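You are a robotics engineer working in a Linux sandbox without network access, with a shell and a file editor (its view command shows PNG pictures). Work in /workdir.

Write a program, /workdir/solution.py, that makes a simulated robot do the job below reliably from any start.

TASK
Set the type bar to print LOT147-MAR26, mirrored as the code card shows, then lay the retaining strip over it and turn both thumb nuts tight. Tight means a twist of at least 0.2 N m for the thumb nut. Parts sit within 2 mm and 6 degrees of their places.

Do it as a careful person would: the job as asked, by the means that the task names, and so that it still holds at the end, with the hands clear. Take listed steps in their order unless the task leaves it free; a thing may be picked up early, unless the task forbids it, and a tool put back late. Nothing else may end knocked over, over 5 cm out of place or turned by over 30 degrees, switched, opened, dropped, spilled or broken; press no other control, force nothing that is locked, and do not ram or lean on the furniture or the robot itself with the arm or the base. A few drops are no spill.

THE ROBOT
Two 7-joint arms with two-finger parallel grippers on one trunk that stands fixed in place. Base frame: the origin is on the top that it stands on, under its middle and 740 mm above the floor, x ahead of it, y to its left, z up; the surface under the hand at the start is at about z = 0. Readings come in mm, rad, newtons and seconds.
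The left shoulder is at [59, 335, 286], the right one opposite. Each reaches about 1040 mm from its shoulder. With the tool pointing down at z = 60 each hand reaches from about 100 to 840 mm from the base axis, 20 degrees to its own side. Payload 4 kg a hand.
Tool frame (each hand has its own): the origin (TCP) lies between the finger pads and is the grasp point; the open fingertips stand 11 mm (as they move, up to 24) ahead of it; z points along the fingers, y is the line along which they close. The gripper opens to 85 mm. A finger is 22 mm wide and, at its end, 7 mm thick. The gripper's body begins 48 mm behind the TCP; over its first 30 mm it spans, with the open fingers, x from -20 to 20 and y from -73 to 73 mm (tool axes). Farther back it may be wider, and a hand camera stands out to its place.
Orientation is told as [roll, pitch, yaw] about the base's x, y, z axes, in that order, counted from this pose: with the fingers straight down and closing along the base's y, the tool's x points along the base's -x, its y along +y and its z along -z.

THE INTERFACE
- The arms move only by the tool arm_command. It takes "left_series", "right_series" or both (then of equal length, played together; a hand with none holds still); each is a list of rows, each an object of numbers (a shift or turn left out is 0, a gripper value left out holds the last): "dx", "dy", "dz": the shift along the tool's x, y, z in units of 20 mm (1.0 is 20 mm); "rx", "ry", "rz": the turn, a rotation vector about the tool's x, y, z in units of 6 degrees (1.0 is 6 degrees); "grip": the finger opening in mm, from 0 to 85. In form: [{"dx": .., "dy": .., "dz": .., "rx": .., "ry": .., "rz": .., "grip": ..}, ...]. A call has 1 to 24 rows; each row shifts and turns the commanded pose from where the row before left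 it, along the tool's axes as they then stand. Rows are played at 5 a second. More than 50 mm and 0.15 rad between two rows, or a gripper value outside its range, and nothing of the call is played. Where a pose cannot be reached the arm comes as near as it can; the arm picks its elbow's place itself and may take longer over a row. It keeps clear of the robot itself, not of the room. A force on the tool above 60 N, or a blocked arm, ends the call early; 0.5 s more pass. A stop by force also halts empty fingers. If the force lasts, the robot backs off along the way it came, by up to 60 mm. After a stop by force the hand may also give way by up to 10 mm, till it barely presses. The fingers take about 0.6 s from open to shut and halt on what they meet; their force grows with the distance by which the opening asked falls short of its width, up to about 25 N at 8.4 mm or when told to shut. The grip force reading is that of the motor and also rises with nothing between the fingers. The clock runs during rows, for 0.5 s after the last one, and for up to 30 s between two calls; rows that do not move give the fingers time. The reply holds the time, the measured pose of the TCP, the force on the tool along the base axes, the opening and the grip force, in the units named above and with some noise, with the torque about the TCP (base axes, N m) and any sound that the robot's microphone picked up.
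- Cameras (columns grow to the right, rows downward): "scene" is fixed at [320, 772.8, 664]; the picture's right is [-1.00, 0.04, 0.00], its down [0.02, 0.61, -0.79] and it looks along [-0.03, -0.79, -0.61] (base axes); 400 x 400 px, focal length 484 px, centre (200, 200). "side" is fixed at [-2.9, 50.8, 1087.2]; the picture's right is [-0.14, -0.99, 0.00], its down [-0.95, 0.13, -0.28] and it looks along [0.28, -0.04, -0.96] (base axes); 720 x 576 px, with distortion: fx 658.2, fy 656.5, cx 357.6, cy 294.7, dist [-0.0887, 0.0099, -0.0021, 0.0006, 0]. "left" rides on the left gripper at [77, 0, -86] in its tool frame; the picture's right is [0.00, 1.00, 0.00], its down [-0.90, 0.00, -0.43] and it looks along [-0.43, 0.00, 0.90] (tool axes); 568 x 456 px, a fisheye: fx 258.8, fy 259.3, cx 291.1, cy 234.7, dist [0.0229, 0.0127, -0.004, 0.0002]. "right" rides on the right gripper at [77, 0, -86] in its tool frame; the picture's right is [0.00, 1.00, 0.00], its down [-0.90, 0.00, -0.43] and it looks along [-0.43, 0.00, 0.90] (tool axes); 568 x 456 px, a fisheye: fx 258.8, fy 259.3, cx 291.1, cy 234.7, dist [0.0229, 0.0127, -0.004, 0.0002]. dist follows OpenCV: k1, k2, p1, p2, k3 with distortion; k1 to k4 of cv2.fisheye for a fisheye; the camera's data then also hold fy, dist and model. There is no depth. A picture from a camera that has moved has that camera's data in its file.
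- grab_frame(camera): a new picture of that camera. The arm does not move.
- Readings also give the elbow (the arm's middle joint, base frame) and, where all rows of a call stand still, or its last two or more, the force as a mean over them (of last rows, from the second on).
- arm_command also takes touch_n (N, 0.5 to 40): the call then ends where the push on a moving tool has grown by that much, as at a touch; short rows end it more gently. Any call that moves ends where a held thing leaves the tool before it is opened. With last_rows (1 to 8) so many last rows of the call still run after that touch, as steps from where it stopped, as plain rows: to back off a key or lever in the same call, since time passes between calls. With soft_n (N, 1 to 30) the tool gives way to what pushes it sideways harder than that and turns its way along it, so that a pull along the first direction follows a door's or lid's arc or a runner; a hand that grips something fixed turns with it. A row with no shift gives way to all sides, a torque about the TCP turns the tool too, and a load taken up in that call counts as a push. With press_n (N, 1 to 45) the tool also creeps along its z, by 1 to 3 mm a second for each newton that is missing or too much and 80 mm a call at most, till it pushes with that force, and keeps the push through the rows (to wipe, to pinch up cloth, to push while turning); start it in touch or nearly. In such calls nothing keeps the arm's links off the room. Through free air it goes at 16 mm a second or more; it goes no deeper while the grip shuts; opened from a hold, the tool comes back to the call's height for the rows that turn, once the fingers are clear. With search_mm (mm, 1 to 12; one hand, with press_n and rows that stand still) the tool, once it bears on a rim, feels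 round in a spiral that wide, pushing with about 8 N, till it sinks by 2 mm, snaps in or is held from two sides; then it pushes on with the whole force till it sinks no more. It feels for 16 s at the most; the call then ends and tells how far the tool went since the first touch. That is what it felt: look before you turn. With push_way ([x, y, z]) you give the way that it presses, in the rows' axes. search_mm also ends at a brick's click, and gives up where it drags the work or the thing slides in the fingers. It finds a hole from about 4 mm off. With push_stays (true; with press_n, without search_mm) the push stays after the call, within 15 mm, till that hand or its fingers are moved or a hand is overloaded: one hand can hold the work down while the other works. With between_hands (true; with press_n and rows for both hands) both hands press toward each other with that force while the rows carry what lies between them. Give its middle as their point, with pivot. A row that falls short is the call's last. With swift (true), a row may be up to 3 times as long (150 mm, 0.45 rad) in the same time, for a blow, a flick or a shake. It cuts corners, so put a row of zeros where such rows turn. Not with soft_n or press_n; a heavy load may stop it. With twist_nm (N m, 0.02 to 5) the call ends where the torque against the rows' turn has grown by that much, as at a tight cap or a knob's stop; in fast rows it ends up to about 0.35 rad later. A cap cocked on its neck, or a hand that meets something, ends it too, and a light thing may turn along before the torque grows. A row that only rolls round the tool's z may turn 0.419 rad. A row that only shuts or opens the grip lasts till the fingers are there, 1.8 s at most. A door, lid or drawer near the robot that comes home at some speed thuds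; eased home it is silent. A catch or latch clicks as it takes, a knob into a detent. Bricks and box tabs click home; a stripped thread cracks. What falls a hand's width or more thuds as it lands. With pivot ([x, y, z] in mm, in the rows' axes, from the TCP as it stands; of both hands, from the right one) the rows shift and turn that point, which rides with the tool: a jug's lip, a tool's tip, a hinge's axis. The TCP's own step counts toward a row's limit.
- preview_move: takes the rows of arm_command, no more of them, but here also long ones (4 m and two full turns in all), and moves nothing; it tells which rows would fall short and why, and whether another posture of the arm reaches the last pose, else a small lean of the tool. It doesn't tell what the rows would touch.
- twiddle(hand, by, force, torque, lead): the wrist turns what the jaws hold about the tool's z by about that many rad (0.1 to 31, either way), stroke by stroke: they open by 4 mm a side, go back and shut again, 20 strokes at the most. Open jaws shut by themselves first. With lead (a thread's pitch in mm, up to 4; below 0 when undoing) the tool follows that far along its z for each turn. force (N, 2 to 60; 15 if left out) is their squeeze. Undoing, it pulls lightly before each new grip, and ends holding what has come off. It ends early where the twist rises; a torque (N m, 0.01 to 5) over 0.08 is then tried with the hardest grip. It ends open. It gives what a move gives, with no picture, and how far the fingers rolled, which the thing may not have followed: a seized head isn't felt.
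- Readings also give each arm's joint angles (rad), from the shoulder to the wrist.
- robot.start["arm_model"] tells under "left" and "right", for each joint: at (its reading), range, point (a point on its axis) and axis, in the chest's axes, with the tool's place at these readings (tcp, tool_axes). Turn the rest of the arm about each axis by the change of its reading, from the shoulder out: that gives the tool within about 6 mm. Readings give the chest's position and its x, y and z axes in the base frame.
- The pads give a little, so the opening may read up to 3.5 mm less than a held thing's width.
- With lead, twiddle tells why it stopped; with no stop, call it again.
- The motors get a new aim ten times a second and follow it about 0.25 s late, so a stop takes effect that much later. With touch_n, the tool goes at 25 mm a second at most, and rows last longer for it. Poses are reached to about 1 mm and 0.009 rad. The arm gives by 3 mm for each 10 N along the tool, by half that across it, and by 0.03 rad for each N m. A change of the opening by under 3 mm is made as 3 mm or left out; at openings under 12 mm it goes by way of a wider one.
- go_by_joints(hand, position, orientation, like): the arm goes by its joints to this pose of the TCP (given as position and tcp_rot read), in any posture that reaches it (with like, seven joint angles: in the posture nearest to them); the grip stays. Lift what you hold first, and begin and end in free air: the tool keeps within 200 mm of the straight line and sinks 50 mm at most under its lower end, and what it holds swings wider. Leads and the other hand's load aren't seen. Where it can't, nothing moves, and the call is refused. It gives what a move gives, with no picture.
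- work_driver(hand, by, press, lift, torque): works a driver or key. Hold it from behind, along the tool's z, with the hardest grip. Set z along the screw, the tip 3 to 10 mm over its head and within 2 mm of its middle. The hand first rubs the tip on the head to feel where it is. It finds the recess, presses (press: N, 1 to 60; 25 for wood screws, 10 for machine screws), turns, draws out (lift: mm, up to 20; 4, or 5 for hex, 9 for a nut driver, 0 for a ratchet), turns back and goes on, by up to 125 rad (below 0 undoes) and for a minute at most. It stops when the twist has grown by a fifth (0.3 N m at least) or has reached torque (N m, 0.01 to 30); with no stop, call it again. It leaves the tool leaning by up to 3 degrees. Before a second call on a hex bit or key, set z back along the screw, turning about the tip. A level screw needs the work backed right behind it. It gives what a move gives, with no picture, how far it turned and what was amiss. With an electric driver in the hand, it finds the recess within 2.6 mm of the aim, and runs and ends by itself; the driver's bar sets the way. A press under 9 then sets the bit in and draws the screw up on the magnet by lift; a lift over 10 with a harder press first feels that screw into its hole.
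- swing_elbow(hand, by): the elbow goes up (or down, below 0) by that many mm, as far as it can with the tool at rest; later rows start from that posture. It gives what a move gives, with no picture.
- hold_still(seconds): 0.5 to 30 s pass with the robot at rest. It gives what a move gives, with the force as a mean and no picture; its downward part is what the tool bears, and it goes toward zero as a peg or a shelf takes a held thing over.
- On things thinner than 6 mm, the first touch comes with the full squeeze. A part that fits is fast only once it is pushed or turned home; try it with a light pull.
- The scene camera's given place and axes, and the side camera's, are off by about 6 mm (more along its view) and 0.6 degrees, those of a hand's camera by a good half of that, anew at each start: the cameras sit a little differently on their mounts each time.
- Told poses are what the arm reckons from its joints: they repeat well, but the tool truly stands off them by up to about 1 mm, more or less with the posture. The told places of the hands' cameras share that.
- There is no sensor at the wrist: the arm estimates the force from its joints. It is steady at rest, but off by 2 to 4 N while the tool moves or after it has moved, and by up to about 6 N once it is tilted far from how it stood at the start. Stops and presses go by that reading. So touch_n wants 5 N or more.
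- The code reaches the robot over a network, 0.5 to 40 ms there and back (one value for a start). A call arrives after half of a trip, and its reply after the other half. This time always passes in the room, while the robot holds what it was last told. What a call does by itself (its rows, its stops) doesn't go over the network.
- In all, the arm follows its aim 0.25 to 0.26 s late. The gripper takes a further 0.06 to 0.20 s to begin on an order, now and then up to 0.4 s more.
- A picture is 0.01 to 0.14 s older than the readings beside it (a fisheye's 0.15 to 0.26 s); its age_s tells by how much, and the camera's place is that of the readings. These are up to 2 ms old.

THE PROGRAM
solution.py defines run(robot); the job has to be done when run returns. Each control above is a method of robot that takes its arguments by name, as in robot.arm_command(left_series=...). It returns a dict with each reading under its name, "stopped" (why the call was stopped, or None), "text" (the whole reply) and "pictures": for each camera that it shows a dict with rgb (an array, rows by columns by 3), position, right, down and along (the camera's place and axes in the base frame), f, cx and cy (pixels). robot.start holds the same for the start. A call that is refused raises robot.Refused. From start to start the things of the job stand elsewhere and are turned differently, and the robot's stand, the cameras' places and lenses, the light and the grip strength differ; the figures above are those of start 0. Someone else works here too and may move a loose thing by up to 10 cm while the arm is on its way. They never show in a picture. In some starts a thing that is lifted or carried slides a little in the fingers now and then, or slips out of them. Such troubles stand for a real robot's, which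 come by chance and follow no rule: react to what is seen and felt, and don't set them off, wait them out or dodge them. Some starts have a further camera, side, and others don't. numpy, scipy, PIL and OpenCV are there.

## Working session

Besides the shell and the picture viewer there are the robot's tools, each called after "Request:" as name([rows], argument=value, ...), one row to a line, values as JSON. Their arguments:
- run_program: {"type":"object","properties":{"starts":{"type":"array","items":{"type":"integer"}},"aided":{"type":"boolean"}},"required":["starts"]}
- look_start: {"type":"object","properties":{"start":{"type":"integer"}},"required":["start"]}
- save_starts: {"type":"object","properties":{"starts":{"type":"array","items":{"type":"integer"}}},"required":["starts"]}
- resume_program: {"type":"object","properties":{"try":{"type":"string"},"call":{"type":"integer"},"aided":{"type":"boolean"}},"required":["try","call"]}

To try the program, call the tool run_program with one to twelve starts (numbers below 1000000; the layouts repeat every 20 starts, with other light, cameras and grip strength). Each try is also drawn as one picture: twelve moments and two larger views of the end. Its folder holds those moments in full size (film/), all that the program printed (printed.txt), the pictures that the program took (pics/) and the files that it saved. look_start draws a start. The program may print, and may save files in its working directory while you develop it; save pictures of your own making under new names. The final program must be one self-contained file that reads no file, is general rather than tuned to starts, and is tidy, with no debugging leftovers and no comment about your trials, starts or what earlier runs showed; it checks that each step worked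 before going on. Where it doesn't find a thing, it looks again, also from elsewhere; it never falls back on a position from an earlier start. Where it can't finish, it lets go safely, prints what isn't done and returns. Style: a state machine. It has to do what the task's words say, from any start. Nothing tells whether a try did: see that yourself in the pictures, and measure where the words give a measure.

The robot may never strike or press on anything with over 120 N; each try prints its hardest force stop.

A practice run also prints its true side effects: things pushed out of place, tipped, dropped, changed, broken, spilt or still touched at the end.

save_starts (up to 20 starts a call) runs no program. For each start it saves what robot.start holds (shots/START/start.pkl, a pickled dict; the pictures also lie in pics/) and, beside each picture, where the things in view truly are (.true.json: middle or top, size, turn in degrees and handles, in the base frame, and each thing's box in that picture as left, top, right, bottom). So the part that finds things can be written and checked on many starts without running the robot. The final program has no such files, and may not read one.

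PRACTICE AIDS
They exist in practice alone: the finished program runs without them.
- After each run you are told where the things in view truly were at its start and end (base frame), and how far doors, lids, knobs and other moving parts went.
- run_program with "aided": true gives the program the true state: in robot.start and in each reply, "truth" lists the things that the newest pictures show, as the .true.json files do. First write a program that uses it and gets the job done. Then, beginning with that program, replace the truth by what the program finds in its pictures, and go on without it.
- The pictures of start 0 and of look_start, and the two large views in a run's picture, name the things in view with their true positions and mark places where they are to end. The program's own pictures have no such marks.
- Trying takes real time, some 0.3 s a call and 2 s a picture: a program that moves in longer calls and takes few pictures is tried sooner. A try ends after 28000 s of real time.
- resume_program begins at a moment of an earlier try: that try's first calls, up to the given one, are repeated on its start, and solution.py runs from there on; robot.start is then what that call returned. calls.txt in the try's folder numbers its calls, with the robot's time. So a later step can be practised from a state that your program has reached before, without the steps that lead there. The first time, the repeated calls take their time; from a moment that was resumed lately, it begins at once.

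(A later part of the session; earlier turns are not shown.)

```bash
cd /workdir; cat src/c_arm.py
```

```text
# ---------------------------------------------------------------- arms

WRIST_BEHIND, NEAREST, FARTHEST, MOST_TWIST = 309.5, 253.0, 718.0, 178.0
UPPER_ARM, FOREARM, HIGHEST_ELBOW, MOST_BEND = 420.0, 315.0, (44.0, 418.0), 105.0
STILL = {"dx": 0.0}


class Trouble(Exception):
    """A step that did not work."""


class Arm:
    """One arm with its hand camera. It keeps the commanded pose, from which the robot's rows count."""

    def __init__(self, name, robot):
        self.name, self.robot, self.eye = name, robot, Eye()
        model = robot.start["arm_model"][name]
        self.shoulder = np.array(robot.start["chest position"]) + [*model["point"][0][:2], model["point"][1][2]]
        self.side = math.copysign(1.0, self.shoulder[1])
        self.swing_sense, self.twist_sense = (math.copysign(1.0, model["axis"][joint][2]) for joint in (0, 6))
        self.take_over(robot.start)
        self.opening = self.value("gripper_width")
        self.parking = self.wound(Pose(np.array([390.0, 520.0 * self.side, 330.0]), 180.0))
        self.bar = None

    def value(self, what):
        return self.reading[f"{self.name}_{what}"]

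    def measured(self):
        axes = Rotation.from_euler("xyz", self.value("tcp_rot")).as_matrix() @ TOOL_DOWN
        return np.array(self.value("position"), float), axes

    def bearing(self, point):
        return math.degrees(math.atan2(point[1] - self.shoulder[1], point[0] - self.shoulder[0]))

    def twist(self, pose):
        """About the last joint's angle: 0 with the camera facing away from the shoulder."""
        return pose.yaw - self.bearing(pose.p - WRIST_BEHIND * pose.axes[:, 2]) - 180

    def wound(self, pose):
        """The same pose with the yaw that lies within the last joint's range."""
        twist = self.twist(pose)
        return replace(pose, yaw=pose.yaw + wrapped(twist) - twist)

    def stretch(self, pose):
        return np.linalg.norm(pose.p - WRIST_BEHIND * pose.axes[:, 2] - self.shoulder)

    def bend(self, pose):
        """The angle between forearm and tool, with the elbow up."""
        wrist, stretch = pose.p - WRIST_BEHIND * pose.axes[:, 2] - self.shoulder, self.stretch(pose)
        dip = math.degrees(math.acos((FOREARM ** 2 + stretch ** 2 - UPPER_ARM ** 2) / (2 * FOREARM * stretch))
                           - math.asin(wrist[2] / stretch))
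        forearm = (about_z(self.bearing(wrist + self.shoulder)) @ about_y(dip))[:, 0]
        return math.degrees(math.acos(np.clip(forearm @ pose.axes[:, 2], -1, 1)))

    def reaches(self, pose, slack=0.0):
        return (NEAREST - slack < self.stretch(pose) < FARTHEST + slack and abs(self.twist(pose)) < MOST_TWIST + 5 * slack
                and self.bend(pose) < MOST_BEND + slack)

    def eased(self, pose):
        """The pose, pushed away from the shoulder where the wrist is too near or the upper arm would stand upright."""
        wrist = pose.p - WRIST_BEHIND * pose.axes[:, 2] - self.shoulder
        out, least = math.hypot(*wrist[:2]), math.sqrt(max(0.0, (NEAREST + 5) ** 2 - wrist[2] ** 2))
        if wrist[2] > HIGHEST_ELBOW[1] - FOREARM:
            least = max(least, HIGHEST_ELBOW[0] + math.sqrt(FOREARM ** 2 - min(0.0, wrist[2] - HIGHEST_ELBOW[1]) ** 2))
        return replace(pose, p=pose.p + wrist * [1, 1, 0] * max(0.0, least / out - 1))

    def strain(self, pose):
        """0 in the middle of the arm's range, about 1 at each of its limits."""
        stretch = self.stretch(pose)
        return (max(0.0, 1 - min(stretch - NEAREST, FARTHEST - stretch) / 25) ** 2
                + max(0.0, (abs(self.twist(pose)) - 120) / 45) ** 2)

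    def rows(self, poses):
        """The rows that lead through poses; a number among them sets the opening."""
        rows, p, axes = [], self.tcp, self.axes
        for pose in poses:
            if isinstance(pose, Pose):
                shift = (pose.p - p) @ axes / 20
                turn = Rotation.from_matrix(axes.T @ pose.axes).as_rotvec(degrees=True) / 6
                rows.append({key: round(float(v), 5) for key, v in zip(("dx", "dy", "dz", "rx", "ry", "rz"), [*shift, *turn])})
                p, axes = pose.p, pose.axes
            else:
                rows.append({"grip": float(pose)})
        return rows

    def take_over(self, reading):
        """Accepts a reply after which the commanded pose is the measured one."""
        self.reading = reading
        self.tcp, self.axes = p, axes = self.measured()
        rough = self.bearing(p) + 180 + self.twist_sense * math.degrees(self.value("joint angles")[6])
        yaw = rough + wrapped(math.degrees(math.atan2(-axes[0, 1], axes[1, 1])) - rough)
        self.pose = Pose(p, yaw, math.degrees(math.atan2(axes[2, 0], -axes[2, 2])))

    def pose_reached(self):
        """The commanded pose, set right by the measured shift and turn."""
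        p, axes = self.measured()
        turn = axes @ self.pose.axes.T
        return Pose(p, self.pose.yaw + math.degrees(math.atan2(turn[1, 0], turn[0, 0])), self.pose.tilt)

    def play(self, steps, opening=None, free=True, **guards):
        """Moves through poses and openings. Gives the reason where the robot stopped early, else None."""
        for first in range(0, len(steps), 24):
            part = steps[first:first + 24]
            rows = self.rows(part)
            if opening is not None and first == 0:
                rows[0]["grip"] = self.opening = float(opening)
            reading = self.robot.arm_command(**{f"{self.name}_series": rows}, **guards)
            self.opening = next((step for step in reversed(part) if not isinstance(step, Pose)), self.opening)
            if any("out of reach" in key for key in reading):
                self.take_over(reading)
                raise Trouble(f"the {self.name} hand could not reach its aim")
            if reading["stopped"]:
                self.take_over(reading)
                return reading["stopped"]
            self.reading = reading
            self.pose = next((step for step in reversed(part) if isinstance(step, Pose)), self.pose)
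            self.tcp, self.axes = self.pose.p, self.pose.axes
        if free:
            p, axes = self.measured()
            self.tcp = self.tcp + 0.3 * (p - self.tcp)
            self.axes = self.axes @ Rotation.from_rotvec(0.3 * Rotation.from_matrix(self.axes.T @ axes).as_rotvec()).as_matrix()
        return None

    def move(self, steps, opening=None, free=True):
        stopped = self.play(steps, opening, free)
        if stopped:
            raise Trouble(f"the {self.name} hand was stopped: {stopped}")

    def go(self, pose, opening=None, step=45.0):
        """Straight to a pose, to rest there."""
        self.move(line(self.pose, pose, step) + [pose] * 2, opening)

    def lower(self, quick, slow=0.0, force=6.0):
        """Goes down by quick, then more gently by slow, till it touches. Tells whether it did."""
        start, turn = self.pose, self.pose.raised(-quick)
        steps = (line(start, turn, 5.0) if quick > 0 else []) + (line(turn, turn.raised(-slow), 2.0) if slow > 0 else [])
        stopped = self.play(steps, touch_n=force)
        if stopped and "force on the tool changed" not in stopped:
            raise Trouble(f"the {self.name} hand was stopped: {stopped}")
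        if stopped:
            self.pose = start.raised(self.tcp[2] - start.p[2])
            self.tcp, self.axes = self.pose.p, self.pose.axes
        return bool(stopped)

    def roll(self, by, torque):
        """Turns about the vertical by that angle, or till the twist has grown by that much. Tells whether it has."""
        start = self.pose
        stopped = self.play(line(start, replace(start, yaw=start.yaw + by)), free=False, twist_nm=torque)
        if stopped:
            self.pose = replace(start, yaw=self.pose.yaw)
            self.tcp, self.axes = self.pose.p, self.pose.axes
        return bool(stopped)

    def feel_in(self, force, width):
        """Presses straight down and feels round for the hole under what the hand holds."""
        way = [float(v) for v in -UP @ self.axes]
        self.take_over(self.robot.arm_command(**{f"{self.name}_series": [STILL] * 2}, press_n=force,
                                              search_mm=width, push_way=way))

    @property
    def is_contorted(self):
        """Whether shoulder or wrist is turned half round, which leaves the arm little room to swing."""
        joints = self.value("joint angles")
        return joints[1] < -0.08 or abs(joints[4]) > 2.0 or joints[5] < 0.0

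    def straighten(self):
        swing, twist = math.radians(self.bearing(self.pose.p)), math.radians(self.twist(self.pose))
        like = [self.swing_sense * swing, 0.2, 0.0, 1.7, 0.0, 1.25, self.twist_sense * twist]
        self.take_over(self.robot.go_by_joints(hand=self.name, position=self.value("position"),
                                               orientation=self.value("tcp_rot"), like=like))

    def grip(self, opening):
        """Opens or shuts the fingers and gives the width at which they stand."""
        self.move([opening], free=False)
        return self.value("gripper_width")

    def view(self, picture=None):
        picture = picture or self.robot.grab_frame(camera=self.name)["pictures"][self.name]
        return View(picture, self.eye, *self.measured(), self.value("gripper_width"))
```

```bash
cd /workdir; cat src/d_parts.py
```

```text
# ---------------------------------------------------------------- parts

@dataclass(frozen=True, eq=False)
class Grasp:
    """How an arm holds a part: with the tool at pose, the part stands at place."""
    arm: Arm
    pose: Pose
    place: Place
    width: float

    def pose_for(self, place):
        """The pose of the tool that brings the part to this place."""
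        turn = wrapped(place.yaw - self.place.yaw)
        return self.arm.wound(Pose(place.p + about_z(turn) @ (self.pose.p - self.place.p), self.pose.yaw + turn, self.pose.tilt))

    def place_at(self, tcp, axes):
        """Where the part is with the tool there."""
        turn = axes @ self.pose.axes.T
        return Place(tcp + turn @ (self.place.p - self.pose.p), self.place.yaw + math.degrees(math.atan2(turn[1, 0], turn[0, 0])))


def triangulate(first, first_point, second, second_point):
    """The point on the second view's line of sight that lies nearest to the first view's."""
    slopes = [(point - view.place) / (point - view.place)[2] for view, point in ((first, first_point), (second, second_point))]
    parting, miss = slopes[1] - slopes[0], first.at_height(first_point, second_point[2]) - second_point
    return second_point + slopes[1] * (miss @ parting) / (parting @ parting)


def level(height, levels):
    """A measured height, or the known level that it stands for."""
    nearest = min(levels, key=lambda known: abs(known - height))
    return nearest if abs(nearest - height) < 2.5 else max(height, 0.0)


class Part:
    """A loose thing of the job. Its place is None as long as it is not known."""
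    name = ""
    size, high = (0.0, 0.0), 0.0
    tip_height, finger_room, grip_aside = 0.0, 16.0, 0.0
    look_height, seat_doubt, play = 100.0, 4.0, 1.3
    rim, seat, release_room, swing = 0.0, 0.0, 10.0, 0.0

    def __init__(self):
        self.place, self.done, self.troubles = None, False, 0

    def corners(self, place):
        rim = outline(self.size, (math.ceil(self.size[0] / 15), 2))[:, 0]
        return place.point(np.concatenate([rim, rim + self.high * UP]))

    def grasp(self, arm, turn, tilt, width):
        """The grasp with the tool turned against the part and tilted by these angles."""
        pose = Pose(np.zeros(3), self.place.yaw + turn, tilt)
        tip = self.tip_height + 11 * abs(math.sin(math.radians(tilt)))
        middle = self.place.point([0.0 if tilt or turn % 180 else self.grip_aside, 0.0, (tip + self.high) / 2])
        reach = tip_ahead(width) + (self.high - tip) / 2 / pose.axes[2, 2]
        tcp = middle - reach * pose.axes[:, 2]
        return Grasp(arm, arm.wound(replace(pose, p=tcp)), self.place, width)

    def grasps(self, arm):
        """The grasps from which the part can be put in its place."""
        return [self.grasp(arm, turn, 0.0, self.size[1]) for turn in (0.0, 180.0)]

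    def other_grasps(self, arm):
        """The grasps that only serve to bring the part to a better spot."""
        return []

    def targets(self, grasp):
        """The places in which the part is right, as the arm that holds it reckons them."""
        raise NotImplementedError

    def sight(self, view, scene):
        """Finds the part anywhere in a view. Tells whether it did."""
        raise NotImplementedError

    def measure(self, first, second):
        """The exact place from the view in which it was sighted and a closer one, or None."""
        raise NotImplementedError

    def find_near(self, view, place):
        """The exact place of the part where it is expected within a few millimetres, or None."""
        raise NotImplementedError

    def find_in_hand(self, view, place):
        """The same for the part in the fingers."""
        raise NotImplementedError

    def sits_at(self, view, place):
        seen = self.find_near(view, place)
        return seen is not None and apart(seen.p, place.p) < 1.8 and abs(wrapped(seen.yaw - place.yaw)) < 6


class Slug(Part):
    size, high = (SLUG_THICK, SLUG_FOOT), SLUG_HIGH
    tip_height, grip_aside = SLUG_LEDGE + 3.5, -3.0
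    rim, seat = BAR_TOP, POCKET_FLOOR

    def __init__(self, sign):
        super().__init__()
        self.sign, self.name = sign, f"slug {sign}"

    def grasps(self, arm):
        return [self.grasp(arm, turn, 0.0, SLUG_HEAD) for turn in (0.0, 180.0)]

    def other_grasps(self, arm):
        return [self.grasp(arm, turn, tilt, SLUG_THICK if turn % 180 else SLUG_HEAD)
                for turn in (0.0, 90.0, 180.0, 270.0) for tilt in (0.0, -15.0, 15.0, -30.0, 30.0)]

    def targets(self, grasp):
        return [grasp.arm.bar.shifted(pocket_x(CODE.index(self.sign)), 0.0, POCKET_FLOOR)]

    def stand_under(self, face, yaw):
        """The place of the slug with that face; a sign that reads alike both ways is taken as turned near yaw."""
        turn = yaw + wrapped(face.yaw - yaw, 180) if self.sign in SYMMETRIC else face.yaw
        return Place(face.p - GLYPH_Z * UP, turn)

    def sight(self, view, scene):
        return self in scene.read_slugs(view, self.place.p + GLYPH_Z * UP)

    def measure(self, first, second):
        sighted, near = self.find_near(first, self.place), self.find_near(second, self.place, 7)
        if sighted is None or near is None:
            return None
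        face = triangulate(first, sighted.p + GLYPH_Z * UP, second, near.p + GLYPH_Z * UP)
        height = level(face[2] - GLYPH_Z, (0.0, TRAY_FLOOR))
        return Place(second.at_height(face, height + GLYPH_Z) - GLYPH_Z * UP, near.yaw)

    def find_near(self, view, place, reach=4):
        match, _, face = read_face(view, place.p + GLYPH_Z * UP, reach, [self.sign], place.yaw + np.arange(-10, 11, 10))[0]
        return self.stand_under(face, place.yaw) if match > 0.76 else None

    def find_in_hand(self, view, place):
        """The fingers set the slug's turn and its place along their closing line."""
        seen = self.find_near(view, place)
        if seen is None or abs(wrapped(seen.yaw - place.yaw)) > 8:
            return None
        return Place(seen.p - (seen.p - view.tcp) @ view.tool[:, 1] * view.tool[:, 1], place.yaw)


class Strip(Part):
    name = "retaining strip"
    size, high = STRIP_SIZE, STRIP_THICK
    tip_height = 2.0
    look_height, play = 220.0, 1.5
    rim, seat, release_room = POCKET_FLOOR + SLUG_HIGH, BAR_TOP, 14.0

    def targets(self, grasp):
        bar = grasp.arm.bar
        return [Place(bar.p + BAR_TOP * UP, bar.yaw + turn) for turn in (0.0, 180.0)]

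    def sight(self, view, scene):
        rough = find_strip([view], grid(240, 300, 2.5) + self.place.p + STRIP_THICK * UP)
        if rough is None:
            return False
        self.place, _, share = fit_strip([view], rough, (6, 6, 8, 2, 3, 3), 20, np.arange(0.0, 61.0, 6.0))
        return share > 0.5

    def measure(self, first, second):
        found, _, share = fit_strip([first, second], self.place, (3, 3, 4, 2, 3, 3), 4)
        height = level(found.p[2], (0.0, REST_TOP, BAR_TOP))
        return Place(np.r_[found.p[:2], height], found.yaw) if share > 0.5 else None

    def find_near(self, view, place):
        found, _, share = fit_strip([view], place, (3, 3, 0.1, 2, 0.1, 0.1), 8)
        return found if share > 0.4 else None

    def find_in_hand(self, view, place):
        found, slopes, share = fit_strip([view], place, (3, 3, 1, 2, 0.5, 2), 5)
        if share > 0.5 and abs(slopes[1]) > 2:
            raise Trouble("the retaining strip hangs askew in the fingers")
        return Place(np.r_[found.p[:2], place.p[2]], found.yaw) if share > 0.5 else None


class Nut(Part):
    size, high = (NUT_WIDE, NUT_WIDE), NUT_HIGH
    tip_height, finger_room, seat_doubt, play = 2.5, 18.0, 1.0, 2.5
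    rim, seat, release_room, swing = STUD_TOP, STUD_TOP - 2.0, 7.0, 70.0

    def __init__(self, end):
        super().__init__()
        self.end, self.name = end, "right thumb nut" if end > 0 else "left thumb nut"

    def grasps(self, arm):
        return [self.grasp(arm, turn, 0.0, NUT_WIDE) for turn in np.arange(0.0, 360.0, 30.0)]

    def other_grasps(self, arm):
        return [self.grasp(arm, turn, tilt, NUT_WIDE) for turn in np.arange(0.0, 360.0, 45.0) for tilt in (-15.0, 15.0, -30.0, 30.0)]

    def targets(self, grasp):
        bar = grasp.arm.bar
        first_stroke = bar.yaw + self.swing / 2 + grasp.place.yaw - grasp.pose.yaw
        return [Place(bar.point([self.end * STUD_X, 0.0, self.seat]), first_stroke + turn) for turn in (0.0, 180.0)]

    def sight(self, view, scene):
        top = self.place.p + NUT_HIGH * UP
        found = [point for score, point in find_nuts([view], top, 120, 120, scene.is_table) if score > 0.4]
        if found:
            self.place = Place(min(found, key=lambda point: apart(point, top)) - NUT_HIGH * UP, scene.bar.yaw)
        return bool(found)

    def measure(self, first, second):
        sighted, near = self.find_near(first, self.place), self.find_near(second, self.place, 4.0)
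        if sighted is None or near is None:
            return None
        top = triangulate(first, sighted.p + NUT_HIGH * UP, second, near.p + NUT_HIGH * UP)
        height = level(top[2] - NUT_HIGH, (0.0, TRAY_FLOOR))
        return Place(first.at_height(sighted.p + NUT_HIGH * UP, height + NUT_HIGH) - NUT_HIGH * UP, near.yaw)

    def find_near(self, view, place, reach=3.0):
        top, darkness = find_bore(view, place.p + NUT_HIGH * UP, reach)
        return Place(top - NUT_HIGH * UP, place.yaw) if darkness > 0.2 else None

    def find_in_hand(self, view, place):
        return self.find_near(view, place, 5.0)

    def is_upside_down(self, views):
        return np.mean([unevenness(view, self.place.p + NUT_HIGH * UP) for view in views]) > 0.038

    def sits_at(self, view, place):
        """Whether brass hides the blue strip all round the stud."""
        ring = np.concatenate([Place(place.p, turn).point([[6.0, 0.0, 9.0], [9.0, 0.0, 9.0]]) for turn in range(0, 360, 15)])
        return np.mean(view.at(view.tone, ring) < 0.6) > 0.85


@dataclass(frozen=True, eq=False)
class Posture:
    """A way to lie. The part's convex solids are spun about its axis and leaned over by the first of leans; the
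    further leans lead back to upright, each with the fingers on that width and that far clear of the table."""
    kind: str
    upright: tuple
    spin: float
    leans: tuple
    width: float = 0.0
    clear: float = 0.0

    @property
    def leaned(self):
        return np.array(self.upright) @ (about_y(self.leans[0]) @ about_z(self.spin)).T

    @property
    def origin(self):
        """Where the upright part's own origin lies, from the middle of the underside."""
        low, high = self.leaned.min(axis=(0, 1)), self.leaned.max(axis=(0, 1))
        return -np.r_[(low + high)[:2] / 2, low[2]]

    @property
    def solids(self):
        return self.leaned + self.origin


SLUG_SOLIDS = (block((SLUG_THICK, SLUG_FOOT), 0.0, SLUG_LEDGE), block((SLUG_THICK, SLUG_HEAD), SLUG_LEDGE, SLUG_HIGH))
EDGE_LEAN = 90 + math.degrees(math.atan2((SLUG_FOOT - SLUG_HEAD) / 2, SLUG_HIGH - SLUG_LEDGE))
SLUG_POSTURES = [Posture("slug", SLUG_SOLIDS, 0.0, (0.0,)),
                 Posture("slug", SLUG_SOLIDS, 0.0, (90.0, 0.0), SLUG_HEAD, SLUG_LEDGE + 1.5),
                 Posture("slug", SLUG_SOLIDS, 90.0, (EDGE_LEAN, 0.0), SLUG_THICK, 8.0),
                 Posture("slug", SLUG_SOLIDS, 90.0, (180.0, EDGE_LEAN, 0.0), SLUG_THICK, 8.0)]
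NUT_UPSIDE_DOWN = Posture("thumb nut", (block((NUT_WIDE, NUT_WIDE), 0.0, NUT_HIGH),), 0.0, (180.0, 90.0, 0.0), NUT_WIDE, 1.5)
TURNING_TILT = 56.0


class Fallen(Part):
    """A slug or nut that has to be brought to a free spot and stood up there."""
    tip_height, finger_room = 2.0, 13.0

    def __init__(self, posture, place):
        super().__init__()
        self.posture, self.place, self.name = posture, place, f"fallen {posture.kind}"
        *self.size, self.high = np.ptp(posture.solids, axis=(0, 1))

    @classmethod
    def slug_in(cls, views, point, floors):
        """The slug that the views show near a point, lying at one of these heights, or None."""
        shapes = [posture.solids for posture in SLUG_POSTURES]
        places = [Place(np.r_[point[:2], floor], yaw) for floor in floors for yaw in range(0, 360, 15)]
        rough = fit_silhouette(views, shapes, places, 24)[3]
        places = [Place(np.r_[rough.p[:2], floor], yaw) for floor in floors for yaw in range(0, 360, 5)]
        _, share, index, place = fit_silhouette(views, shapes, places, 10)
        return cls(SLUG_POSTURES[index], place) if share > 0.6 else None

    @property
    def is_upright(self):
        return len(self.posture.leans) == 1

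    def grasps(self, arm):
        return []

    def other_grasps(self, arm):
        turns = np.arange(0.0, 360.0, 45.0 if self.posture.kind == "thumb nut" else 90.0)
        return [self.grasp(arm, turn, tilt, self.size[0 if turn % 180 else 1]) for turn in turns for tilt in (0.0, -15.0, 15.0)]

    def turning(self, arm):
        """The grasp for turning the part over, the part in its next posture and the same hold on that."""
        def tcp_height(tilt, clear):
            return clear + tip_ahead(now.width) * math.cos(math.radians(tilt)) + 11 * abs(math.sin(math.radians(tilt)))

        def hold(tcp, tilt):
            return Grasp(arm, arm.wound(Pose(self.place.point(tcp), self.place.yaw, tilt)), self.place, now.width)

        now, then = self.posture, replace(self.posture, leans=self.posture.leans[1:])
        turn = then.leans[0] - now.leans[0]
        tcp, rotation = tcp_height(TURNING_TILT, 1.5) * UP, about_y(turn)
        missing = tcp_height(TURNING_TILT + turn, now.clear) - (rotation @ (tcp - now.origin) + then.origin)[2]
        tcp[0] = missing / rotation[2, 0]
        return hold(tcp, TURNING_TILT), Fallen(then, self.place), hold(rotation @ (tcp - now.origin) + then.origin, TURNING_TILT + turn)
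```

```bash
cd /workdir; cat src/e_scene.py src/f_plan.py
```

```text
# ---------------------------------------------------------------- scene

TABLE_MIDDLE, TABLE_HALF, CELL = np.array([370.0, 0.0, 0.0]), (330.0, 580.0), 2.5
MAST_COLUMNS, ARM_RADIUS, HAND_RADIUS = [((10.0, 0.0), 60.0, 150.0), ((-10.0, 0.0), 45.0, np.inf)], 55.0, 80.0
LOOSE_TOP = TRAY_FLOOR + SLUG_HIGH


class Scene:
    """Where the things stand, as far as the cameras have told, and how much room they leave."""

    def __init__(self, arms):
        self.arms = arms
        self.slugs = {sign: Slug(sign) for sign in FONT}
        self.strip, self.nuts = Strip(), [Nut(1), Nut(-1)]
        self.steps = [self.slugs[sign] for sign in CODE] + [self.strip] + self.nuts
        self.bar, self.rest, self.tray_points = None, None, []
        self.specks, self.lumps, self.failed_grasps = [], [], []
        self.card_y = self.card_x = np.zeros(1)

    def survey(self, views):
        """Takes the places of everything that is not yet put in from views of the whole table."""
        table = grid(*TABLE_HALF, CELL) + TABLE_MIDDLE
        self.bar = self.bar or self.find_bar(views, table + 18 * UP)
        if self.bar is None:
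            raise Trouble("the type bar is not in sight")
        if not self.strip.done:
            strip = find_strip(views, table + (REST_TOP + STRIP_THICK) * UP)
            self.strip.place = strip and Place(strip.p + REST_TOP * UP, strip.yaw)
            self.rest = self.rest or self.strip.place
        self.find_cards(views, table)
        self.find_specks(views, table + 28 * UP)
        waiting = [nut for nut in self.nuts if not nut.done]
        found = [point for score, point in find_nuts(views, TABLE_MIDDLE + NUT_HIGH * UP, *TABLE_HALF, self.is_table) if score > 0.4]
        found = sorted(found[:len(waiting)], key=lambda point: point[1])
        for nut in waiting:
            nut.place = Place(found.pop(0) - NUT_HIGH * UP, self.bar.yaw) if found else None

    @staticmethod
    def find_bar(views, table):
        tone, seen = mosaic(views, table, "tone")
        grey = morph(seen & (tone > 0.55) & (tone < 1.7), cv2.MORPH_CLOSE, 1)
        for blob in blobs(morph(grey, cv2.MORPH_OPEN, 7), 1500):
            place, size = long_box(table[blob])
            if abs(size[0] - PLATE_SIZE[0]) < 40 and abs(size[1] - PLATE_SIZE[1]) < 25:
                return place
        return None

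    def find_cards(self, views, table):
        """Finds the line at the table's far side where the standing cards and other large things begin."""
        tone, seen = mosaic(views, table, "tone")
        pale = seen & (tone > 0.55) & (table[..., 0] > self.bar.p[0] + 100)
        if self.strip.place is not None:
            pale &= box_gap(table, self.strip.place, STRIP_SIZE) > 10
        large = morph(morph(pale, cv2.MORPH_CLOSE, 3), cv2.MORPH_OPEN, 8)
        front = np.where(large, table[..., 0], table[-1, 0, 0] - 60).min(axis=0)
        self.card_y = table[0, :, 1]
        self.card_x = ndimage.grey_erosion(front, structure=-0.3 * CELL * np.abs(np.arange(-12, 13)))

    def find_specks(self, views, table):
        """Notes the small pale things on the table, which have to be read from close by."""
        tone, seen = mosaic(views, table, "tone")
        ground = cv2.medianBlur(np.clip(50 * tone + 128, 0, 255).astype(np.uint8), 25) / 50 - 128 / 50
        pale = morph(seen & (tone > np.maximum(ground + 0.45, 0.2)) & (tone < 1.7) & self.is_table(table), cv2.MORPH_OPEN, 1)
        specks = [table[blob].mean(axis=0) for blob in blobs(pale, 14) if blob.sum() < 500]
        self.specks, self.lumps = [speck for speck in specks if self.card_gap(speck * [1, 1, 0]) > 20], []
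        self.tray_points = self.tray_points or [speck for speck in self.specks
                                                if sum(apart(speck, other) < 65 for other in self.specks) > 2]
        for slug in self.slugs.values():
            slug.place = slug.place if slug.done else None

    def read_slugs(self, view, centre):
        """Notes the places of the slugs that stand round a point at the height of their faces, and gives them."""
        read = []
        for _, sign, face in find_faces(view, centre, 120, self.is_table):
            slug = self.slugs[sign]
            if not slug.done and slug not in read:
                slug.place = slug.stand_under(face, self.bar.yaw)
                self.specks = [speck for speck in self.specks if apart(speck, face.p) > 18]
                self.lumps = [lump for lump in self.lumps if apart(lump, face.p) > 18]
                read.append(slug)
        return read

    def robot_gap(self, points):
        columns = MAST_COLUMNS + [(arm.shoulder[:2], ARM_RADIUS, np.inf) for arm in self.arms]
        return np.min([np.maximum(np.linalg.norm(points[..., :2] - middle, axis=-1) - radius, points[..., 2] - top)
                       for middle, radius, top in columns], axis=0)

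    def card_gap(self, points):
        face = np.interp(points[..., 1], self.card_y, self.card_x) + CARD_LEAN * np.minimum(points[..., 2], CARD_HIGH)
        return np.maximum(face - points[..., 0], points[..., 2] - CARD_HIGH)

    def is_table(self, points):
        """Which points lie over the table or a tray."""
        level_points = points * [1, 1, 0]
        free = (self.card_gap(level_points) > 4) & (self.robot_gap(points) > 15) & (box_gap(points, self.bar, PLATE_SIZE) > 6)
        if self.strip.place is not None and not self.strip.done:
            free &= box_gap(points, self.strip.place, STRIP_SIZE) > 6
        return free

    def tall_gap(self, points, arm):
        """The distance of points from the cards and from the rest of the robot, with its other hand parked."""
        other = next(other for other in self.arms if other is not arm).parking.p
        hand = np.maximum(np.linalg.norm(points[..., :2] - other[:2], axis=-1) - HAND_RADIUS, other[2] - 25 - points[..., 2])
        return np.minimum(np.minimum(self.card_gap(points), self.robot_gap(points)), hand).min()

    def travel_gap(self, points, arm):
        """The distance of points from everything, wherever the loose things may be."""
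        bar = np.maximum(box_gap(points, self.bar, PLATE_SIZE), points[..., 2] - POCKET_FLOOR - SLUG_HIGH) if self.bar else np.inf
        return min(self.tall_gap(points, arm), np.min(bar), points[..., 2].min() - LOOSE_TOP)

    def low_gap(self, points, part):
        """The distance of points from the low things on the table other than this part."""
        others = [other for other in [*self.slugs.values(), self.strip, *self.nuts] if other.place is not None and other is not part]
        blocks = [(other.place, other.size, other.place.p[2] + other.high) for other in others]
        blocks += [(Place(speck), (26.0, 26.0), LOOSE_TOP) for speck in self.specks + self.lumps]
        blocks += [(self.bar, PLATE_SIZE, PLATE_TOP), (self.bar, BAR_SIZE, BAR_TOP)]
        blocks += [(self.bar.shifted(end * STUD_X), (12.0, 12.0), STUD_TOP) for end in (-1, 1)]
        blocks += [(self.rest, REST_SIZE, REST_TOP)] if self.rest else []
        return min(np.maximum(box_gap(points, place, size), points[..., 2] - top).min() for place, size, top in blocks)

    def floors(self, point):
        """The heights at which a thing near this point may lie."""
        tops = [(self.bar, PLATE_SIZE, PLATE_TOP), (self.bar, BAR_SIZE, BAR_TOP), (self.rest, REST_SIZE, REST_TOP),
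                (self.strip.place, STRIP_SIZE, REST_TOP + STRIP_THICK)]
        near = {top for place, size, top in tops if place is not None and box_gap(point, place, size) < 12}
        return sorted(near | {0.0, TRAY_FLOOR})

    def free_spots(self, part):
        """Points of the bare table beyond the bar that leave room for a hand, the nearest to the part first."""
        if part is self.strip:
            return []
        points = (grid(180, 60, 30) @ about_z(self.bar.yaw).T + self.bar.p + [130, 0, 0]).reshape(-1, 3)
        spots = [point for point in points if self.card_gap(point) > 60 and self.low_gap(point, part) > 40
                 and all(apart(point, other) > 72 for other in self.tray_points)]
        return sorted(spots, key=lambda point: apart(point, part.place.p))


def hull_points(poses, opening, load=None):
    """The outside of the hand, and of a load given in the tool frame, at each of the poses."""
    hull = hand_hull(round(opening))
    hull = hull if load is None else np.concatenate([hull, load])
    return np.concatenate([pose.p + hull @ pose.axes.T for pose in poses])


# ---------------------------------------------------------------- planning

TRAVEL_HEIGHTS, TRAVEL_GAP = (0.0, 90.0, 120.0, 160.0, 200.0, 250.0, 300.0, 350.0), 8.0
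HOVER = POCKET_FLOOR + SLUG_HIGH + 10.0


@dataclass(frozen=True, eq=False)
class Plan:
    """A grasp and the place to which it brings the part: its own, or a spot from which it is taken anew."""
    cost: float
    grasp: Grasp
    target: Place
    final: bool


def thinned(poses, step=36.0, turn=8.4):
    """As few of the poses as keep the steps between them within that shift and turn; the first is left out."""
    kept = [poses[0]]
    for pose, following in zip(poses[1:], poses[2:]):
        if (np.linalg.norm(following.p - kept[-1].p) > step
                or math.hypot(following.yaw - kept[-1].yaw, following.tilt - kept[-1].tilt) > turn):
            kept.append(pose)
    return kept[1:] + [poses[-1]]


class Planner:
    """Chooses routes, places to look from and grasps."""

    def __init__(self, scene):
        self.scene = scene

    def is_free(self, arm, pose, opening=60.0):
        return arm.reaches(pose) and self.scene.travel_gap(hull_points([pose], opening), arm) > TRAVEL_GAP

    def route(self, arm, goal, opening, load=None):
        """Poses that lead up as far as needed, across and down to the goal."""
        for height in TRAVEL_HEIGHTS:
            start, end = arm.pose.at_least(height), goal.at_least(height)
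            across = [start, *line(start, arm.eased(start), 9.0), *map(arm.eased, line(start, end, 9.0, 2.75)),
                      *line(arm.eased(end), end, 9.0)]
            if (all(arm.reaches(pose, 4.0) for pose in across)
                    and self.scene.travel_gap(hull_points(across, opening, load), arm) > TRAVEL_GAP):
                up = line(arm.pose, start, 30.0) + [start] if start.p[2] > arm.pose.p[2] + 1 else []
                down = [end] + line(end, goal, 30.0) if end.p[2] > goal.p[2] + 1 else []
                return up + thinned(across) + down + [goal] * 2
        raise Trouble(f"the {arm.name} hand has no free way")

    def overlooks(self, arm, point, height, yaws):
        """Free poses with the camera about over a point, the best first."""
        for rise, behind, yaw, aside in itertools.product((0, 40, 90), (10, -30, 50, 90), yaws, (0, -60, 60)):
            shift = Pose(point, yaw).axes @ [behind - CAMERA_AT[0], aside, 0]
            pose = arm.wound(Pose((point + shift) * [1, 1, 0] + (height + rise) * UP, yaw))
            if self.is_free(arm, pose):
                yield pose

    def first_look(self, part, grasp):
        yaws = grasp.pose.yaw + np.array([0.0, 90.0, -90.0])
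        for pose in self.overlooks(grasp.arm, part.place.p, part.look_height, yaws):
            return pose
        raise Trouble(f"no hand can look at the {part.name}")

    def second_look(self, part, arm, grasp, first):
        """A pose, over the grasp where that can be, from which the camera sees the part at another angle."""
        def slope(camera):
            ray = camera - part.place.p - part.high * UP
            return ray / ray[2]

        yaws = arm.pose.yaw + np.array([0.0, 90.0, -90.0])
        over = [] if grasp.pose.tilt or grasp.arm is not arm else [grasp.pose.at_least(height) for height in (75.0, 95.0, 120.0)]
        for pose in itertools.chain(over, self.overlooks(arm, part.place.p, 95.0, yaws)):
            if (self.is_free(arm, pose, grasp.width + part.finger_room)
                    and apart(slope(pose.p + pose.axes @ CAMERA_AT), slope(first.place)) > 0.3):
                return pose
        raise Trouble(f"no hand can look at the {part.name}")

    def pose_cost(self, part, grasp, pose, swing=0.0):
        """How awkward it is to come down to a pose and to turn there; infinite where it cannot be done."""
        arm, opening = grasp.arm, grasp.width + part.finger_room
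        poses = [pose] + [replace(pose, yaw=pose.yaw - turn) for turn in np.arange(swing, 0, -20)]
        if not all(arm.reaches(each) for each in poses) or not self.is_free(arm, pose.at_least(120.0), opening):
            return math.inf
        gap = self.scene.tall_gap(hull_points(poses, opening), arm)
        return max(arm.strain(each) for each in poses) + max(0.0, 1 - gap / 25) ** 2 if gap > 3 else math.inf

    def grasp_cost(self, part, grasp, present):
        arm, cost = grasp.arm, self.pose_cost(part, grasp, grasp.pose)
        failures = sum(apart(pose.p, grasp.pose.p) < 12 and abs(wrapped(pose.yaw - grasp.pose.yaw, 180)) < 20
                       for pose in self.scene.failed_grasps)
        if cost == math.inf or failures > 1:
            return math.inf
        gap = self.scene.low_gap(hull_points([grasp.pose], grasp.width + part.finger_room), part)
        cost += 3 * max(0.0, 1 - gap / 8) ** 2 + abs(grasp.pose.tilt) / 30 + 2 * failures if gap > 0.5 else math.inf
        return cost + (abs(grasp.pose.yaw - arm.pose.yaw) / 900 if arm is present else 0.3) - arm.side * part.place.p[1] / 1000

    def direct(self, part, present):
        """The best plan that puts the part in its place at once, or None."""
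        plans = []
        for grasp in (grasp for arm in self.scene.arms for grasp in part.grasps(arm)):
            cost = self.grasp_cost(part, grasp, present)
            for target in part.targets(grasp) if cost < math.inf else []:
                pose = grasp.pose_for(target)
                turning = abs(pose.yaw - grasp.pose.yaw) / 900
                plans.append(Plan(cost + turning + self.pose_cost(part, grasp, pose, part.swing), grasp, target, True))
        return min((plan for plan in plans if plan.cost < math.inf), key=lambda plan: plan.cost, default=None)

    def by_way_of_spot(self, part, present):
        """The best plan that brings the part to a free spot from which it can be put in its place, or None."""
        grasps = [(self.grasp_cost(part, grasp, present), grasp) for arm in self.scene.arms for grasp in part.other_grasps(arm)]
        best = sorted((pair for pair in grasps if pair[0] < math.inf), key=lambda pair: pair[0])[:8]
        return self.to_spot(part, [grasp for _, grasp in best], present) if best else None

    def to_spot(self, part, grasps, present):
        """A plan with one of these grasps for the nearest free spot at which the part is handy, or None."""
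        spots = self.scene.free_spots(part)
        for turns in ((0.0, 180.0, 90.0, -90.0), (15.0, 165.0, 30.0, 150.0)):
            for spot, turn in itertools.product(spots, turns):
                target = Place(spot, self.scene.bar.yaw + turn)
                for grasp in grasps if self.is_handy(part, target, present) else []:
                    pose = grasp.pose_for(target)
                    if (self.pose_cost(part, grasp, pose) < 0.5
                            and self.scene.low_gap(hull_points([pose], grasp.width + part.release_room), part) > 3):
                        return Plan(0.0, grasp, target, False)
        return None

    def can_stand_up(self, fallen, arm):
        if fallen.is_upright:
            return True
        grasp, following, turned = fallen.turning(arm)
        poses = [grasp.pose, *line(grasp.pose, turned.pose, turn=25.0)]
        return (all(self.pose_cost(fallen, grasp, pose) < 0.5 for pose in poses) and abs(arm.twist(grasp.pose)) < 135
                and self.scene.low_gap(hull_points([grasp.pose, turned.pose], grasp.width + fallen.finger_room), fallen) > 5
                and self.can_stand_up(following, arm))

    def turning_arm(self, fallen, present):
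        """An arm that can stand a fallen part up where it lies, or None."""
        return next((arm for arm in sorted(self.scene.arms, key=lambda arm: arm is not present) if self.can_stand_up(fallen, arm)), None)

    def is_handy(self, part, place, present):
        """Whether the part could be put in at once, or stood up, if it were at that place."""
        if isinstance(part, Fallen):
            return self.turning_arm(Fallen(part.posture, place), present) is not None
        actual, part.place = part.place, place
        plan = self.direct(part, present)
        part.place = actual
        return plan is not None

    def plan(self, part, present):
        plan = self.direct(part, present) or self.by_way_of_spot(part, present)
        if plan is None:
            raise Trouble(f"no hand can take the {part.name}")
        return plan
```

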